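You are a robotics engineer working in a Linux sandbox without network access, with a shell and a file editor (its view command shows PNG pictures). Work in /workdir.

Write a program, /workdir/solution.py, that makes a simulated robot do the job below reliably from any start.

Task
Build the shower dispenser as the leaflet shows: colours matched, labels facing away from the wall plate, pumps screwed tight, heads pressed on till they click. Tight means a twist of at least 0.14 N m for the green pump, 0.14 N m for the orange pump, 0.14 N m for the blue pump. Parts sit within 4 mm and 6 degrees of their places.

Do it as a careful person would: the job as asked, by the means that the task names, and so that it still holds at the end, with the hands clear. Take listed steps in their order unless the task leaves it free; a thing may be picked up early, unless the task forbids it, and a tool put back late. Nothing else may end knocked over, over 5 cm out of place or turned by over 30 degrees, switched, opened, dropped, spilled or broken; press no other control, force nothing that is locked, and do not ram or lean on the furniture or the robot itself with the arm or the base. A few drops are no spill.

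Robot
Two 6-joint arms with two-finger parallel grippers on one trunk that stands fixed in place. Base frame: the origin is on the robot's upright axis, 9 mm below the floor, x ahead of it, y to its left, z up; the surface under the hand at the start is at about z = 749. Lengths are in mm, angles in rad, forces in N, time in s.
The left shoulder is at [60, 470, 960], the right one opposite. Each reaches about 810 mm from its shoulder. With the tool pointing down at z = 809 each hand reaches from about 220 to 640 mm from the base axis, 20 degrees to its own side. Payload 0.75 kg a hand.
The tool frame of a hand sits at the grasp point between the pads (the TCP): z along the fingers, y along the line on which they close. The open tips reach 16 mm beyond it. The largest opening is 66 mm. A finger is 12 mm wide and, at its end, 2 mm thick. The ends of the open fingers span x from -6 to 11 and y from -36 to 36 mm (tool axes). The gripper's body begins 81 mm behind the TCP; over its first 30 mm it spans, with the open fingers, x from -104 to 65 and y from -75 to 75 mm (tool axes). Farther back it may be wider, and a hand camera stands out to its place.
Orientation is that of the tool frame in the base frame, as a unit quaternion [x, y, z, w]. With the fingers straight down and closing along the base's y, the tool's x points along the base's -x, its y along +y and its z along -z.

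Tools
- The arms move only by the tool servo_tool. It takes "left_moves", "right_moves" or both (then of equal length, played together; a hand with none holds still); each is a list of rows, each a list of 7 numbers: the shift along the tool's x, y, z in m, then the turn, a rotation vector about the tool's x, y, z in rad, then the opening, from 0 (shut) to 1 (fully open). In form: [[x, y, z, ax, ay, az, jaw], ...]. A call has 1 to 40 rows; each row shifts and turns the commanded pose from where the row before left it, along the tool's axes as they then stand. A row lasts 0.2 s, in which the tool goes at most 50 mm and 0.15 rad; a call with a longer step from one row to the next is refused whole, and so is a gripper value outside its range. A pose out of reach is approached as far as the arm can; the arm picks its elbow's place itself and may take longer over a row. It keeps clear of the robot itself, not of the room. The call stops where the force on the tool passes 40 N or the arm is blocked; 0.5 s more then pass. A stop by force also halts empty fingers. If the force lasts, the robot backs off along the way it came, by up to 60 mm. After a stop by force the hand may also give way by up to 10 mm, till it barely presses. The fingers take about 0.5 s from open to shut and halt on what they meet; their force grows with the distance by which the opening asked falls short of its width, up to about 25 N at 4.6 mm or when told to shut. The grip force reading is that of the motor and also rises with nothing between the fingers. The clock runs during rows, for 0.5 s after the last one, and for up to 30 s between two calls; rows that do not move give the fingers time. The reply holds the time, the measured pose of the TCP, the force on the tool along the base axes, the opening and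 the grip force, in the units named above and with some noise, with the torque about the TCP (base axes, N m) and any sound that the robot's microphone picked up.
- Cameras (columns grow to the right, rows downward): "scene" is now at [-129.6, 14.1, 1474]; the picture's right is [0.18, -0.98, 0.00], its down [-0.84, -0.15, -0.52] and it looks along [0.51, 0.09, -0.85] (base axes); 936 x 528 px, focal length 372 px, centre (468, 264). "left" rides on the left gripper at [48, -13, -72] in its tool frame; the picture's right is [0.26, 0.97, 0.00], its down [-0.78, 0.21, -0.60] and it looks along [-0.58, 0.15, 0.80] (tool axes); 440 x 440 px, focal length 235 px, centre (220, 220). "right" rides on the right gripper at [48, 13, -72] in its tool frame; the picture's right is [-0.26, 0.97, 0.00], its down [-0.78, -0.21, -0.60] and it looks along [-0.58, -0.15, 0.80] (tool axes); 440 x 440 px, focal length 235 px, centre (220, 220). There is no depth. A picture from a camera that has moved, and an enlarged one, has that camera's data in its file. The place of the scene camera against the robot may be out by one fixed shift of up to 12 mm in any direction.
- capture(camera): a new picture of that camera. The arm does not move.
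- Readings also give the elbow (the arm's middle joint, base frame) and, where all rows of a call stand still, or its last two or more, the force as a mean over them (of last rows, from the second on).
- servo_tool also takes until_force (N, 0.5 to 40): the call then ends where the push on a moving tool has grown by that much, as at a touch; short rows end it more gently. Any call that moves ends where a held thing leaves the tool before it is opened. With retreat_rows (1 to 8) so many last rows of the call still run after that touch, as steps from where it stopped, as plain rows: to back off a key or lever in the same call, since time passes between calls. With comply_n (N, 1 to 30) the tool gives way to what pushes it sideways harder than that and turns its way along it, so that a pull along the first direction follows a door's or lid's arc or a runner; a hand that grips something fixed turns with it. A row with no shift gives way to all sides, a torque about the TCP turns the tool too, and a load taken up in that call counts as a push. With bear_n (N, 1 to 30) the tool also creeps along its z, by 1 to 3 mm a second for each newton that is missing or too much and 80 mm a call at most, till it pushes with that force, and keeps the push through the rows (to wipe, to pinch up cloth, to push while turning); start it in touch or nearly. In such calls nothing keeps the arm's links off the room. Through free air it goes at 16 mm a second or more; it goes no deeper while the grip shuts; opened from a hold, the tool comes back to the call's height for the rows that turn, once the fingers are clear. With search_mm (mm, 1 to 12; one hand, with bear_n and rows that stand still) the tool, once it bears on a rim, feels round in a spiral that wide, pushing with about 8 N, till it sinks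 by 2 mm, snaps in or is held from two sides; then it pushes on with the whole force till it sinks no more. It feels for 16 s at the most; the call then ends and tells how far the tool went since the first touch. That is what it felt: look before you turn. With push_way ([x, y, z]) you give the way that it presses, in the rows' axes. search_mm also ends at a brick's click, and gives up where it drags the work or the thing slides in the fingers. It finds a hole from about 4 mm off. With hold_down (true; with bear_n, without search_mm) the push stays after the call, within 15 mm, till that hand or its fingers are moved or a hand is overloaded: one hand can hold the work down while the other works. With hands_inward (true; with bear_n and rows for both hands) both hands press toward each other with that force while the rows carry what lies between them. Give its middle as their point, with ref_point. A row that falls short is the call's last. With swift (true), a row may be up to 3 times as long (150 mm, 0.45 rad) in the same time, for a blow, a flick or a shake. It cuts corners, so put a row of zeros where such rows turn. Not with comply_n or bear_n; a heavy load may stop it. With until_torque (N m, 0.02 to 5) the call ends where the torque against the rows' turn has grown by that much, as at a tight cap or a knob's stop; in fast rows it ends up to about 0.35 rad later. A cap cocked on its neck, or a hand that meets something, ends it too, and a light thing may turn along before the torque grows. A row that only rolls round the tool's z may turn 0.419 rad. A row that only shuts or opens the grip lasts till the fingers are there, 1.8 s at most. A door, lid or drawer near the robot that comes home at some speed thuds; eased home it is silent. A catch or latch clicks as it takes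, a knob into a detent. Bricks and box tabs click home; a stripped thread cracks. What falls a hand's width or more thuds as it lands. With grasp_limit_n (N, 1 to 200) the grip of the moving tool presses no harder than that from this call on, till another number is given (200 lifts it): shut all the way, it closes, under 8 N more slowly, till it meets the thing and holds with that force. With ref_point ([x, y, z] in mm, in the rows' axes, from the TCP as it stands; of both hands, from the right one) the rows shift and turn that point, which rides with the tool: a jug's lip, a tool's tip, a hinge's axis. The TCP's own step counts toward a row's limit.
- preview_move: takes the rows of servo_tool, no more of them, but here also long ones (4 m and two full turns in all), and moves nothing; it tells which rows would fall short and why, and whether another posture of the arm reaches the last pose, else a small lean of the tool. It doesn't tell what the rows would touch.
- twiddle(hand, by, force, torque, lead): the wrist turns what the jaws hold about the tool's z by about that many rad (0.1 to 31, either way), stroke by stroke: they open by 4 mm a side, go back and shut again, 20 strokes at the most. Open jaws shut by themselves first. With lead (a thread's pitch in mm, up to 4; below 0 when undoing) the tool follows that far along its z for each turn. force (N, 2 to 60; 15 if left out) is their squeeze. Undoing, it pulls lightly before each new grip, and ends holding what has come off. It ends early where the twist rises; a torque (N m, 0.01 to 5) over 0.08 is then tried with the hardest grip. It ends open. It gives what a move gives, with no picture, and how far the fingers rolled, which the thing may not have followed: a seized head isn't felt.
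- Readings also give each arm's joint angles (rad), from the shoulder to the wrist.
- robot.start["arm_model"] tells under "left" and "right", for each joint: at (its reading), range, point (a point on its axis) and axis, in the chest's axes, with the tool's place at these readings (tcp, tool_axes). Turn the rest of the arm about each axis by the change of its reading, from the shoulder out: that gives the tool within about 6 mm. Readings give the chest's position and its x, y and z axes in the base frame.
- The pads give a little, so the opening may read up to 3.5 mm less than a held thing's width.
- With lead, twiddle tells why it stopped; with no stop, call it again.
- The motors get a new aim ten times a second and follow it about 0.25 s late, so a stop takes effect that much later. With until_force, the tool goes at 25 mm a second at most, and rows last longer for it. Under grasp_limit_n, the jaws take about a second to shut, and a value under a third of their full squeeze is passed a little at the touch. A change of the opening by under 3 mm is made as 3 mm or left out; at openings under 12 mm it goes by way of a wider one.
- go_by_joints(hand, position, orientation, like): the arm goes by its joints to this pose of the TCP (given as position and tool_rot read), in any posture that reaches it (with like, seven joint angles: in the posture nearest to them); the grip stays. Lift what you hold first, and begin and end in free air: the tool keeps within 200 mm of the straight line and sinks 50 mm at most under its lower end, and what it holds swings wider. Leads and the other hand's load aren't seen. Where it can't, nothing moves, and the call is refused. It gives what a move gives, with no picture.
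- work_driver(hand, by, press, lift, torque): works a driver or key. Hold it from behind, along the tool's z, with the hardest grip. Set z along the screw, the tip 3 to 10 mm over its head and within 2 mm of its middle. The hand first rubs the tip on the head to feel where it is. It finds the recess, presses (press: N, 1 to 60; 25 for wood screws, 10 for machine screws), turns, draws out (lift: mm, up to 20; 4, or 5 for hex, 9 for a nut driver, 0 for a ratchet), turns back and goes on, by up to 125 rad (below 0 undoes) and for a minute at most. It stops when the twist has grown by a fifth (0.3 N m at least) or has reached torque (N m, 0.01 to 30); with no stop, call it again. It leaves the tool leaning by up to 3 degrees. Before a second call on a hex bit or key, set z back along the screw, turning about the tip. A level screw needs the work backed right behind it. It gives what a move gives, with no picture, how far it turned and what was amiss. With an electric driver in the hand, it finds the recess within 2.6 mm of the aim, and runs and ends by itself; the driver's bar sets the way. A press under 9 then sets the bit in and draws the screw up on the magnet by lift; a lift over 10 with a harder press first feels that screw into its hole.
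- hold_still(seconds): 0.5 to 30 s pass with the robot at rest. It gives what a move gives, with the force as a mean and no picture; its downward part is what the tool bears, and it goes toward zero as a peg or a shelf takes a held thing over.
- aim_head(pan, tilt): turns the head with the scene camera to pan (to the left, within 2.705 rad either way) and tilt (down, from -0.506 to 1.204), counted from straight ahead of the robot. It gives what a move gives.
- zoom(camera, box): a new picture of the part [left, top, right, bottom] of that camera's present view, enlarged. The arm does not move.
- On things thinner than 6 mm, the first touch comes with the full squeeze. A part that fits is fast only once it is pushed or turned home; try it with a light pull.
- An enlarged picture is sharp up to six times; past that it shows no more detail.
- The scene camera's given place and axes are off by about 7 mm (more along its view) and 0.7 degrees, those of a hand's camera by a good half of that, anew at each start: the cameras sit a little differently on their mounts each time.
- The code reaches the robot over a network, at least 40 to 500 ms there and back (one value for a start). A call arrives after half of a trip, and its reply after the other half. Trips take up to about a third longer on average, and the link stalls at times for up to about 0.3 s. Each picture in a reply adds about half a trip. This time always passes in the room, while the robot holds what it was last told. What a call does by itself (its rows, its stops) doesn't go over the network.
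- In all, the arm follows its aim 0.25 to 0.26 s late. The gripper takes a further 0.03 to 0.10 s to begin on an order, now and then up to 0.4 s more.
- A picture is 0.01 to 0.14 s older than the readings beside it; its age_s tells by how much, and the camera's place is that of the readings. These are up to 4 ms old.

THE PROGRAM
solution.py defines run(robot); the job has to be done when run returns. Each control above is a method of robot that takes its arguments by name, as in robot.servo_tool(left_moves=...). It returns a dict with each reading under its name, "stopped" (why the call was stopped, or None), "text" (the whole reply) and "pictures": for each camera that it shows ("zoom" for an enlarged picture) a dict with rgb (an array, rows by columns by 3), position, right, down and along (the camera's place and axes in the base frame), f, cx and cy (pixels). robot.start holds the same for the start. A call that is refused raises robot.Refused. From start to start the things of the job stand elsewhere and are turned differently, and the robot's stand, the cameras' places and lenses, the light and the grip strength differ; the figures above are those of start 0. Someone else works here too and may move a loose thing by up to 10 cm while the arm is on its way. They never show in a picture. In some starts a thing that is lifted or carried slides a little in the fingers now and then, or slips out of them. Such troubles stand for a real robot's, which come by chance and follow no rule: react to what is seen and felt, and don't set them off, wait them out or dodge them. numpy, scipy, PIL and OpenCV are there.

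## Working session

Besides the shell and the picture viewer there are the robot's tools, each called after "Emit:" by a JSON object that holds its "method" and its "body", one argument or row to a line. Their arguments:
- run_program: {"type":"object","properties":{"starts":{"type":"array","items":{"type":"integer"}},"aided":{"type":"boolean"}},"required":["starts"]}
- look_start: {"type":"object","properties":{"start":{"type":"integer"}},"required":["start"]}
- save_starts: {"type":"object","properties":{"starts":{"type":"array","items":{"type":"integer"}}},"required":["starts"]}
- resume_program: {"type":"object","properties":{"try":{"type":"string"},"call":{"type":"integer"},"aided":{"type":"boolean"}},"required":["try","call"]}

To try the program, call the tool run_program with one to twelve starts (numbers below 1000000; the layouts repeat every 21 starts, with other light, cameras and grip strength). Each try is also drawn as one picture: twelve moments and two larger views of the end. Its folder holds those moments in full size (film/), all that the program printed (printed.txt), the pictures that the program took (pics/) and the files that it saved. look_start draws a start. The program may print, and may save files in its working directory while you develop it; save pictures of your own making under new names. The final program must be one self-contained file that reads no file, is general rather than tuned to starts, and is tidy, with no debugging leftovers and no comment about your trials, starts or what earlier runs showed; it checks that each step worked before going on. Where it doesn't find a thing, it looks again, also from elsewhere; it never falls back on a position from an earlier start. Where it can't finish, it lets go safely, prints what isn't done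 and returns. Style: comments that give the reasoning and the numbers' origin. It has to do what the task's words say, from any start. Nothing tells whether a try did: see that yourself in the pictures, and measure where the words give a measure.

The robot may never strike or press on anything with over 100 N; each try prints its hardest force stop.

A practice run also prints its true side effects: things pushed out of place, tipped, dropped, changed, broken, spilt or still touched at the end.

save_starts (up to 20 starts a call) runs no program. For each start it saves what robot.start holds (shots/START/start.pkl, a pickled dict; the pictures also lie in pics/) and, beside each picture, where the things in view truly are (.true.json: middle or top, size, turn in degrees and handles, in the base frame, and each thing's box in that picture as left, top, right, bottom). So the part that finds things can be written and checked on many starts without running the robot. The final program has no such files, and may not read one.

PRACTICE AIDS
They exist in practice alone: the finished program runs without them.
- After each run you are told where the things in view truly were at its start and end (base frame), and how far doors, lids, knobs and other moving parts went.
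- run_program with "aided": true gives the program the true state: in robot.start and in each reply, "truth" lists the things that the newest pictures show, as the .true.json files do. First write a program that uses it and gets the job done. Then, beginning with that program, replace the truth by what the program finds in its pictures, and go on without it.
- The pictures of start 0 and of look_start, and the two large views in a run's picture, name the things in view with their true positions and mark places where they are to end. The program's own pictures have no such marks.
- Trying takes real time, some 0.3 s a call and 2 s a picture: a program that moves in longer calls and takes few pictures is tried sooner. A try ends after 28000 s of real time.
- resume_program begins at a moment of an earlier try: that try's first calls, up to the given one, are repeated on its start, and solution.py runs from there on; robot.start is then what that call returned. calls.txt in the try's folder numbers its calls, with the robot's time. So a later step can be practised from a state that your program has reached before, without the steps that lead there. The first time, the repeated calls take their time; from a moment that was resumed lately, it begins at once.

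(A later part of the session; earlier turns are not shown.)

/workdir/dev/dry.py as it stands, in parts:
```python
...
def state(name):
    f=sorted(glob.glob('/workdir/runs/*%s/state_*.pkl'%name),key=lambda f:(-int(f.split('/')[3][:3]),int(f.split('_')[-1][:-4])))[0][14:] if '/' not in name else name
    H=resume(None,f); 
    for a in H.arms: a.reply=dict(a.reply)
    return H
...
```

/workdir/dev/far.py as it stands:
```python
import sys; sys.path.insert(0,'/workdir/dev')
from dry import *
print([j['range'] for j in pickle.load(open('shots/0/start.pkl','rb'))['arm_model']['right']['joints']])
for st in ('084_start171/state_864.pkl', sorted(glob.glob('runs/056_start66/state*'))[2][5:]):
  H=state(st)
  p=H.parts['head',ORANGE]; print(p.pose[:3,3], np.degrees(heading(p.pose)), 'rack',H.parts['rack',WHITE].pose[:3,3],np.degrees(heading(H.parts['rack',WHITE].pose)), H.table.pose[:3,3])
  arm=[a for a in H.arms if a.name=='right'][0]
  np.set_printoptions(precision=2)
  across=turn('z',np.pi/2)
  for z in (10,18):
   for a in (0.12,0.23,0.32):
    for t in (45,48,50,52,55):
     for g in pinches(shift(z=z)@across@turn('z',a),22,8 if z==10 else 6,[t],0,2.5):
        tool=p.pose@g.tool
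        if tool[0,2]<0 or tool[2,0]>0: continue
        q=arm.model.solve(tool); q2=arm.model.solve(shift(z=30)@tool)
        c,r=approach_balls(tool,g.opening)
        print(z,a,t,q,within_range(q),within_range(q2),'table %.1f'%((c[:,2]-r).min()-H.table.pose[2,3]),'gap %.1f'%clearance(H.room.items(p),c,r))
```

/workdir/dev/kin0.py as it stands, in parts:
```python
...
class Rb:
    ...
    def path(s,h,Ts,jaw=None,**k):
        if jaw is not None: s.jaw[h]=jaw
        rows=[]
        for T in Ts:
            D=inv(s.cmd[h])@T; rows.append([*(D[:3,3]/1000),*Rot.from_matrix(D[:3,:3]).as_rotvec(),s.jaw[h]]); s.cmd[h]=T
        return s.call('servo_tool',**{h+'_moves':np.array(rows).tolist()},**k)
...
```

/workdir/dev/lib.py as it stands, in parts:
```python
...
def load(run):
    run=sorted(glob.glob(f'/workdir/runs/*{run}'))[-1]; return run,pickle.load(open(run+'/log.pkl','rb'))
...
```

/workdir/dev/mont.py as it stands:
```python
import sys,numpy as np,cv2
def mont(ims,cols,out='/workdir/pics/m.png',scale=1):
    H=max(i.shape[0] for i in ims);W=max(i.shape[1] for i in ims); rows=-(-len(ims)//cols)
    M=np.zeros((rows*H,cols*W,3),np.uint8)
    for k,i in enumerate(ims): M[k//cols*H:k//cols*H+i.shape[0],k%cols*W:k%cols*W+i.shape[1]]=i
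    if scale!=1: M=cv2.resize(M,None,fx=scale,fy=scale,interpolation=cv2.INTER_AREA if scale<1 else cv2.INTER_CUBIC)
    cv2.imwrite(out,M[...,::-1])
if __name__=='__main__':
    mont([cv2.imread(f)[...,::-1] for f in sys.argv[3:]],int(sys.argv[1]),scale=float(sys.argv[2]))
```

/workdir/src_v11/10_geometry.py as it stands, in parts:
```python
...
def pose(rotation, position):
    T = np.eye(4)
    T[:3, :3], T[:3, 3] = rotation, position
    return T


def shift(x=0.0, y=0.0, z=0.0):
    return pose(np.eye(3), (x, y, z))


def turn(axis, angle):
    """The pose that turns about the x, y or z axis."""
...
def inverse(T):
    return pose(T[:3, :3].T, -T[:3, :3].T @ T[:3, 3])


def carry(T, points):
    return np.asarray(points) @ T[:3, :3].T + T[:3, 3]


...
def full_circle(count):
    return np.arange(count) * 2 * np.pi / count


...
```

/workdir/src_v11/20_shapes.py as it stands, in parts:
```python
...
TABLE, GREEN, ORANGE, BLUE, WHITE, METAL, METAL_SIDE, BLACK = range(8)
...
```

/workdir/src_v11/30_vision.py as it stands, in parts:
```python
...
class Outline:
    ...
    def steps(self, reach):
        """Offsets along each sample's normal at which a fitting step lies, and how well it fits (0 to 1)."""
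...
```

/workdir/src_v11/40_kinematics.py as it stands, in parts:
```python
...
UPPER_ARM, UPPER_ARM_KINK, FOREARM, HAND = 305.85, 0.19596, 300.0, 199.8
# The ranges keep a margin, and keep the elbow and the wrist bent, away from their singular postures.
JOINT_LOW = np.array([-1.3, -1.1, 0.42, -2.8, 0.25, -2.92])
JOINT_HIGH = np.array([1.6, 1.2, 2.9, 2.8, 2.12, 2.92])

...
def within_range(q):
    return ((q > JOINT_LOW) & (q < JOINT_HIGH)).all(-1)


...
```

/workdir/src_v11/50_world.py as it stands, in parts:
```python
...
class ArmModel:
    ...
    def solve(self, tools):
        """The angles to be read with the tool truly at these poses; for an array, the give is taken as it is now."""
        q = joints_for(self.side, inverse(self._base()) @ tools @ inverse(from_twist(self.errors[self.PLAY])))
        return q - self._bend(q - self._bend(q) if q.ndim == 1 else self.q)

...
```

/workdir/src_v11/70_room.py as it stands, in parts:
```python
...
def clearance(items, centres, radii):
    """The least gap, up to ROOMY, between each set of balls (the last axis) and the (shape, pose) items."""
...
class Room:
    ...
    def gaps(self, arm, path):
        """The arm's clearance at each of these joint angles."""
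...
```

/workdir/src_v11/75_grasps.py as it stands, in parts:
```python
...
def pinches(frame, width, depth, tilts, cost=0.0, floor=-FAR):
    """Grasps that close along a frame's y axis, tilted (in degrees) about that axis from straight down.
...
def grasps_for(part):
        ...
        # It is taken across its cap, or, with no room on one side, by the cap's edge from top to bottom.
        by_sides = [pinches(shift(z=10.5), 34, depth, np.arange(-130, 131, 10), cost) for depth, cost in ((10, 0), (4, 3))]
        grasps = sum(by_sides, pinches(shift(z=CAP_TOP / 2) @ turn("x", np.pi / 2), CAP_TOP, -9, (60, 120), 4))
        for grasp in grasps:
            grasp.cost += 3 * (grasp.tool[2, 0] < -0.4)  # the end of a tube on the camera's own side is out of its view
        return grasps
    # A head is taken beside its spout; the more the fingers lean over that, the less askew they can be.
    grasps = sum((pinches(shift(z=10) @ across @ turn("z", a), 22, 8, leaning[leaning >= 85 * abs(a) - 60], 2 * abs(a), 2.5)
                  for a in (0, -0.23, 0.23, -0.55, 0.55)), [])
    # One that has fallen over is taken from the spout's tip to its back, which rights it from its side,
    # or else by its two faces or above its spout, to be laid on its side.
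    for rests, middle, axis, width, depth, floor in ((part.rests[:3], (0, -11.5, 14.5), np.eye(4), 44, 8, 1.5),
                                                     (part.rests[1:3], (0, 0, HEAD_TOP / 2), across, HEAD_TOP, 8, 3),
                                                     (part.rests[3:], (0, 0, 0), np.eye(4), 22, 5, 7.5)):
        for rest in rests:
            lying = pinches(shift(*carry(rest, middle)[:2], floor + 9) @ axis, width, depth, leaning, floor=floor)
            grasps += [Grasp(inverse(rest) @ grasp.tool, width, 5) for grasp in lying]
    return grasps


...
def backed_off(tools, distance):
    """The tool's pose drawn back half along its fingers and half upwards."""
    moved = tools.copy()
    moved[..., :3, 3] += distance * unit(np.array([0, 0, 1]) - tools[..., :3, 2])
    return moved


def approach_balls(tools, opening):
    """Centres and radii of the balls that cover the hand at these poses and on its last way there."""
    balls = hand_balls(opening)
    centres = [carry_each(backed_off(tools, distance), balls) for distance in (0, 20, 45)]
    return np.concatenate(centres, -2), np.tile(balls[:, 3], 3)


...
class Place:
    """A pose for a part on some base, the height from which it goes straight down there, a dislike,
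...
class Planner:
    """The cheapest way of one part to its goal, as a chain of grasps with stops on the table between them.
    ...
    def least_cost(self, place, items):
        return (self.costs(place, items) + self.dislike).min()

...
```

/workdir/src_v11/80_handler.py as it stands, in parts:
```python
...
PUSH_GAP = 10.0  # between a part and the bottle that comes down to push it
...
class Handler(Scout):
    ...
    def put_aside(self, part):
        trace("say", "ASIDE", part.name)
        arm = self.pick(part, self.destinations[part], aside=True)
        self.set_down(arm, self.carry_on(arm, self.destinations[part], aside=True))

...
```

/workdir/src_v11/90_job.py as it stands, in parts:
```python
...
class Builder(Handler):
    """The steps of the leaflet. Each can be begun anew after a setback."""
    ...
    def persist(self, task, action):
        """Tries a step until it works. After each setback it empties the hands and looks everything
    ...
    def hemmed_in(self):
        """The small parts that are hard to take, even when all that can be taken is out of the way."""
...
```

```bash
cd /workdir && sed -i "3s/.*/print(pickle.load(open('shots\/0\/start.pkl','rb'))['arm_model']['right']['range'])/; s/for z in (10,18)/for z in (10,18)/" dev/far.py && python3 dev/far.py
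```

```text
[[-3.05433, 3.05433], [-1.81514, 1.22173], [0.0, 0.0], [0.03491, 3.10669], [-3.05433, 3.05433], [-1.8326, 2.19911], [-3.05433, 3.05433]]
[ 728.2 -151.3  742.7] 89.34733827869567 rack [ 653.1 -357.6  742.7] 98.1493885923139 [  0.    0.  742.7]
10 0.12 45 [ 0.52  1.37  0.37 -0.41  0.68  0.67] False False table 2.7 gap 21.3
10 0.12 48 [ 0.52  1.34  0.45 -0.5   0.6   0.77] False False table 2.7 gap 21.3
10 0.12 50 [ 0.53  1.31  0.54 -0.6   0.53  0.87] False False table 2.7 gap 21.3
10 0.12 52 [ 0.53  1.29  0.61 -0.7   0.47  0.97] False False table 2.7 gap 21.4
10 0.12 55 [ 0.53  1.27  0.68 -0.88  0.42  1.16] False True table -0.7 gap 21.5
10 0.23 45 [ 0.49  1.34  0.43 -0.29  0.6   0.5 ] False False table 2.7 gap 10.8
10 0.23 48 [ 0.5   1.28  0.58 -0.4   0.48  0.61] False False table 2.7 gap 10.4
10 0.23 50 [ 0.5   1.26  0.65 -0.49  0.41  0.7 ] False True table 2.7 gap 10.2
10 0.23 52 [ 0.5   1.24  0.7  -0.6   0.35  0.81] False True table 2.7 gap 9.9
10 0.23 55 [ 0.5   1.23  0.77 -0.82  0.29  1.03] False True table -0.7 gap 9.6
10 0.32 45 [ 0.47  1.31  0.51 -0.18  0.54  0.33] False False table 2.7 gap 2.0
10 0.32 48 [ 0.47  1.26  0.63 -0.25  0.41  0.41] False True table 2.7 gap 1.2
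10 0.32 50 [ 0.47  1.24  0.69 -0.32  0.34  0.48] False True table 2.7 gap 0.7
10 0.32 52 [ 0.48  1.22  0.75 -0.42  0.28  0.57] False True table 2.7 gap 0.2
10 0.32 55 [ 0.48  1.21  0.81 -0.65  0.2   0.8 ] False False table -0.7 gap -0.5
18 0.12 45 [ 0.52  1.36  0.37 -0.4   0.69  0.67] False False table 9.7 gap 21.3
18 0.12 48 [ 0.52  1.34  0.45 -0.49  0.61  0.75] False False table 9.7 gap 21.3
18 0.12 50 [ 0.53  1.3   0.54 -0.58  0.54  0.85] False False table 9.7 gap 21.3
18 0.12 52 [ 0.53  1.28  0.6  -0.68  0.48  0.95] False False table 9.7 gap 21.3
18 0.12 55 [ 0.53  1.26  0.68 -0.86  0.42  1.13] False True table 6.4 gap 21.5
18 0.23 45 [ 0.49  1.34  0.42 -0.28  0.62  0.49] False False table 9.7 gap 11.2
18 0.23 48 [ 0.5   1.27  0.57 -0.39  0.49  0.59] False False table 9.7 gap 10.5
18 0.23 50 [ 0.5   1.25  0.64 -0.47  0.42  0.68] False True table 9.7 gap 10.2
18 0.23 52 [ 0.5   1.23  0.7  -0.58  0.36  0.79] False True table 9.7 gap 10.0
18 0.23 55 [ 0.5   1.22  0.76 -0.79  0.29  1.  ] False True table 6.4 gap 9.7
18 0.32 45 [ 0.47  1.3   0.5  -0.17  0.55  0.32] False False table 9.7 gap 2.7
18 0.32 48 [ 0.47  1.25  0.63 -0.24  0.43  0.4 ] False True table 9.7 gap 1.4
18 0.32 50 [ 0.47  1.23  0.69 -0.31  0.35  0.46] False True table 9.7 gap 0.9
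18 0.32 52 [ 0.48  1.21  0.74 -0.4   0.29  0.55] False True table 9.7 gap 0.4
18 0.32 55 [ 0.48  1.2   0.81 -0.61  0.21  0.76] False False table 6.4 gap -0.3
[ 731.67 -155.58  738.05] 89.17823098763884 rack [ 658.19 -363.18  738.06] 98.27826278011756 [  0.     0.   738.07]
10 0.12 45 [ 0.52  1.38  0.37 -0.42  0.68  0.69] False False table 2.7 gap 22.9
10 0.12 48 [ 0.53  1.36  0.45 -0.51  0.59  0.78] False False table 2.7 gap 22.9
10 0.12 50 [ 0.53  1.32  0.54 -0.61  0.53  0.88] False False table 2.7 gap 22.9
10 0.12 52 [ 0.53  1.3   0.6  -0.71  0.48  0.99] False False table 2.6 gap 23.0
10 0.12 55 [ 0.54  1.28  0.67 -0.9   0.42  1.17] False False table -0.7 gap 23.2
10 0.23 45 [ 0.5   1.35  0.43 -0.3   0.6   0.51] False False table 2.7 gap 12.5
10 0.23 48 [ 0.5   1.3   0.58 -0.41  0.47  0.63] False False table 2.7 gap 12.2
10 0.23 50 [ 0.5   1.27  0.64 -0.5   0.41  0.72] False False table 2.7 gap 12.0
10 0.23 52 [ 0.5   1.26  0.7  -0.62  0.35  0.83] False True table 2.6 gap 11.7
10 0.23 55 [ 0.51  1.24  0.76 -0.84  0.29  1.06] False True table -0.7 gap 11.4
10 0.32 45 [ 0.47  1.32  0.51 -0.19  0.53  0.34] False False table 2.7 gap 3.7
10 0.32 48 [ 0.48  1.27  0.63 -0.27  0.41  0.43] False False table 2.7 gap 2.9
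10 0.32 50 [ 0.48  1.25  0.69 -0.34  0.34  0.5 ] False True table 2.7 gap 2.4
10 0.32 52 [ 0.48  1.24  0.74 -0.44  0.28  0.6 ] False True table 2.6 gap 2.0
10 0.32 55 [ 0.48  1.22  0.8  -0.68  0.2   0.84] False False table -0.7 gap 1.3
18 0.12 45 [ 0.52  1.37  0.37 -0.41  0.69  0.68] False False table 9.7 gap 22.9
18 0.12 48 [ 0.53  1.35  0.44 -0.5   0.61  0.77] False False table 9.7 gap 22.9
18 0.12 50 [ 0.53  1.31  0.53 -0.59  0.54  0.87] False False table 9.7 gap 22.9
18 0.12 52 [ 0.53  1.29  0.6  -0.7   0.49  0.97] False False table 9.7 gap 23.0
18 0.12 55 [ 0.54  1.27  0.67 -0.87  0.42  1.15] False True table 6.4 gap 23.2
18 0.23 45 [ 0.49  1.35  0.42 -0.3   0.61  0.5 ] False False table 9.7 gap 13.0
18 0.23 48 [ 0.5   1.29  0.57 -0.4   0.49  0.61] False False table 9.7 gap 12.3
18 0.23 50 [ 0.5   1.26  0.64 -0.49  0.42  0.7 ] False True table 9.7 gap 12.0
18 0.23 52 [ 0.5   1.25  0.69 -0.6   0.36  0.81] False True table 9.7 gap 11.8
18 0.23 55 [ 0.51  1.23  0.76 -0.81  0.3   1.02] False True table 6.4 gap 11.5
18 0.32 45 [ 0.47  1.31  0.5  -0.18  0.55  0.34] False False table 9.7 gap 4.3
18 0.32 48 [ 0.48  1.26  0.62 -0.26  0.42  0.42] False True table 9.7 gap 3.1
18 0.32 50 [ 0.48  1.24  0.69 -0.33  0.35  0.49] False True table 9.7 gap 2.6
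18 0.32 52 [ 0.48  1.22  0.74 -0.42  0.29  0.58] False True table 9.7 gap 2.1
18 0.32 55 [ 0.48  1.21  0.8  -0.64  0.21  0.8 ] False False table 6.4 gap 1.5
```

```bash
cd /workdir && sed -n 30,80p dev/dry.py; sed -n 1,60p runs/084_start171/trace.txt | cut -c1-200 | tail -22
```

```text
    p=s.parts['pump',c]; arm=s.from_above(p,full_circle(4))[0]; s.travel(arm,arm.model.solve(shift(z=50)@s.wound_back(arm,p))); p.local[2,3]=PUMP_HOME
Builder.check_label=lambda s,b:True; Builder.screw_pump=_screw; Builder.press=lambda s,*a:True
def top(H,sc=.8,title='',extra=()):
    im=np.full((int(620*sc),int(1340*sc),3),200,np.uint8)
    px=lambda P:np.c_[(670-P[:,1])*sc,(800-P[:,0])*sc].astype(np.int32)
    cv2.polylines(im,[px(H.sight.table_rim)],True,(0,0,0))
    for y in(470,-470): cv2.circle(im,tuple(px(np.array([[60,y]]))[0].tolist()),int(590*sc),(255,255,0))
    cv2.line(im,*[tuple(v.tolist()) for v in px(carry(H.sight.fixtures()[1][1],[(0,-210,0),(0,210,0)]))],(255,255,255))
    for p in sorted(H.sight.known(),key=lambda p:carry(p.pose,p.shape.skin)[:,2].max()):
        for u,v in px(carry(p.pose,np.vstack([p.shape.skin,p.shape.points]))): cv2.circle(im,(int(u),int(v)),1,{1:(0,150,0),2:(255,120,0),3:(0,0,255),4:(255,255,255),5:(70,70,70)}[p.material],-1)
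    for P in extra:
        for u,v in px(P): cv2.circle(im,(int(u),int(v)),1,(255,0,0),-1)
    cv2.putText(im,title,(4,20),0,.7,(255,0,0),2); return im
def state(name):
    f=sorted(glob.glob('/workdir/runs/*%s/state_*.pkl'%name),key=lambda f:(-int(f.split('/')[3][:3]),int(f.split('_')[-1][:-4])))[0][14:] if '/' not in name else name
    H=resume(None,f); 
    for a in H.arms: a.reply=dict(a.reply)
    return H
def dry(H,first=1):
    OUT.clear()
    for task,action in H.steps()[first:]:
        try: action()
        except Setback as e:
            trace('setback',H,e)
            if 'head' not in task: return task
if __name__=='__main__':
    ims=[]
    for name in sys.argv[1:]:
        H=state(name); t=time.time(); a=top(H,.5,name); r=dry(H)
        print(name,'FAILED '+r if r else 'ok','%.0fs %dMB'%(time.time()-t,__import__('resource').getrusage(0).ru_maxrss/1e3),'relays',sum(' relay ' in l for l in OUT),*[l.strip()[:int(os.environ.get('W',110))]+';' for l in OUT if re.search('ASIDE|SETBACK|SITE|TIGHT|DRAG|NUDGE',l)])
        if os.environ.get('V'): print('\n'.join(OUT))

 46   106   SITE 13.759469776497557 [440. 260.] -30.00000000000003
 46   106   ASIDE green bottle
 46   106  plan green bottle left w 46 at [415.7 204.2 844.3] tilt 0 q [ 0.7  0.5  1.7 -0.   1.  -0.4] cost 0.3
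 48   120     mv r   [ 300. -643. 1058.] miss [-0.5 -2.1 -1.5] [-10   3   2   5  -5 -14] F [ 8 -5  2] op 66.0
 49   124     mv l   [416. 201. 923.] miss [-1.2 -1.3 -0.2] [ 5  3 -3 -2  5  6] F [-10   7   0] op 66.0
 50   124   look l +ohe:0.86 bbo:0.75 br:0.70 pl:0.69 oco:0.61 bco:0.85 gbo:0.75 gbo:0.76
 50   124  plan green bottle left w 46 at [416.  204.4 844.5] tilt 0 q [ 0.7  0.5  1.7 -0.   1.  -0.4] cost 0.0
 51   126     mv l   [417. 203. 894.] miss [0.  0.3 1.6] [-1 -8  7  2 -8  0] F [ 1 -2  5] op 59.0
 52   128     mv l   [418. 203. 883.] miss [ 1.1  0.1 -1. ] [-1  5 -5 -1  2 -2] F [-1  0  3] op 59.0
 53   128   look l gbo:0.76
 54   129     mv l   [418. 204. 858.] miss [0.5 0.8 1.2] [-1 -2 -2 -2  5  1] F [ 2 -1  5] op 59.0
 55   130     mv l T [417. 202. 848.] miss [ 0.4 -0.4 -0.9] [ 0  4 -3  1  0 -8] F [2 0 5] op 59.0
 56   132  gripped green bottle 44.9 of 46 force 31.4
 57   133     mv l   [415. 203. 881.] miss [-1.8 -0.4 -3. ] [  2   1   9   4 -10  -8] F [ 1  0 -8] op 44.9
 58   133   look l gbo:0.68 gbo:0.65 br:0.57 oco:0.62 bco:0.84 in hand [-0.9 -0.3  1.8  0.2 -0.   0.4]
 58   133  bring green bottle relay [550.  440.  744.4] -120
 59   137     mv l   [548. 440. 892.] miss [-0.4  1.6  0.7] [-3 -3  3 -1 -1  8] F [-15   1  -1] op 44.9
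 60   137   look l gbo:0.44 gbo:0.47 oco:0.74 in hand [-1.1 -0.2  0.3  0.1  0.1  0.4]
 61   139     mv l   [548. 438. 867.] miss [ 0.4 -1.   1.3] [ 1  2 -8  2  9 -5] F [ 2 -1  4] op 44.9
 62   140     mv l   [548. 438. 857.] miss [ 0.4 -0.4 -1.3] [-1  1  4  4 -9 -6] F [ 2 -1  4] op 44.9
 63   141     mv l T [548. 439. 847.] miss [-0.5  1.4  0.4] [ 0  0 -1 -6  5 12] F [1 0 5] op 44.9
 65   144     mv l   [547. 440. 921.] miss [-0.6  0.5 -0.9] [ 0  2  0 -3  2  3] F [ 2  1 -8] op 57.8
```

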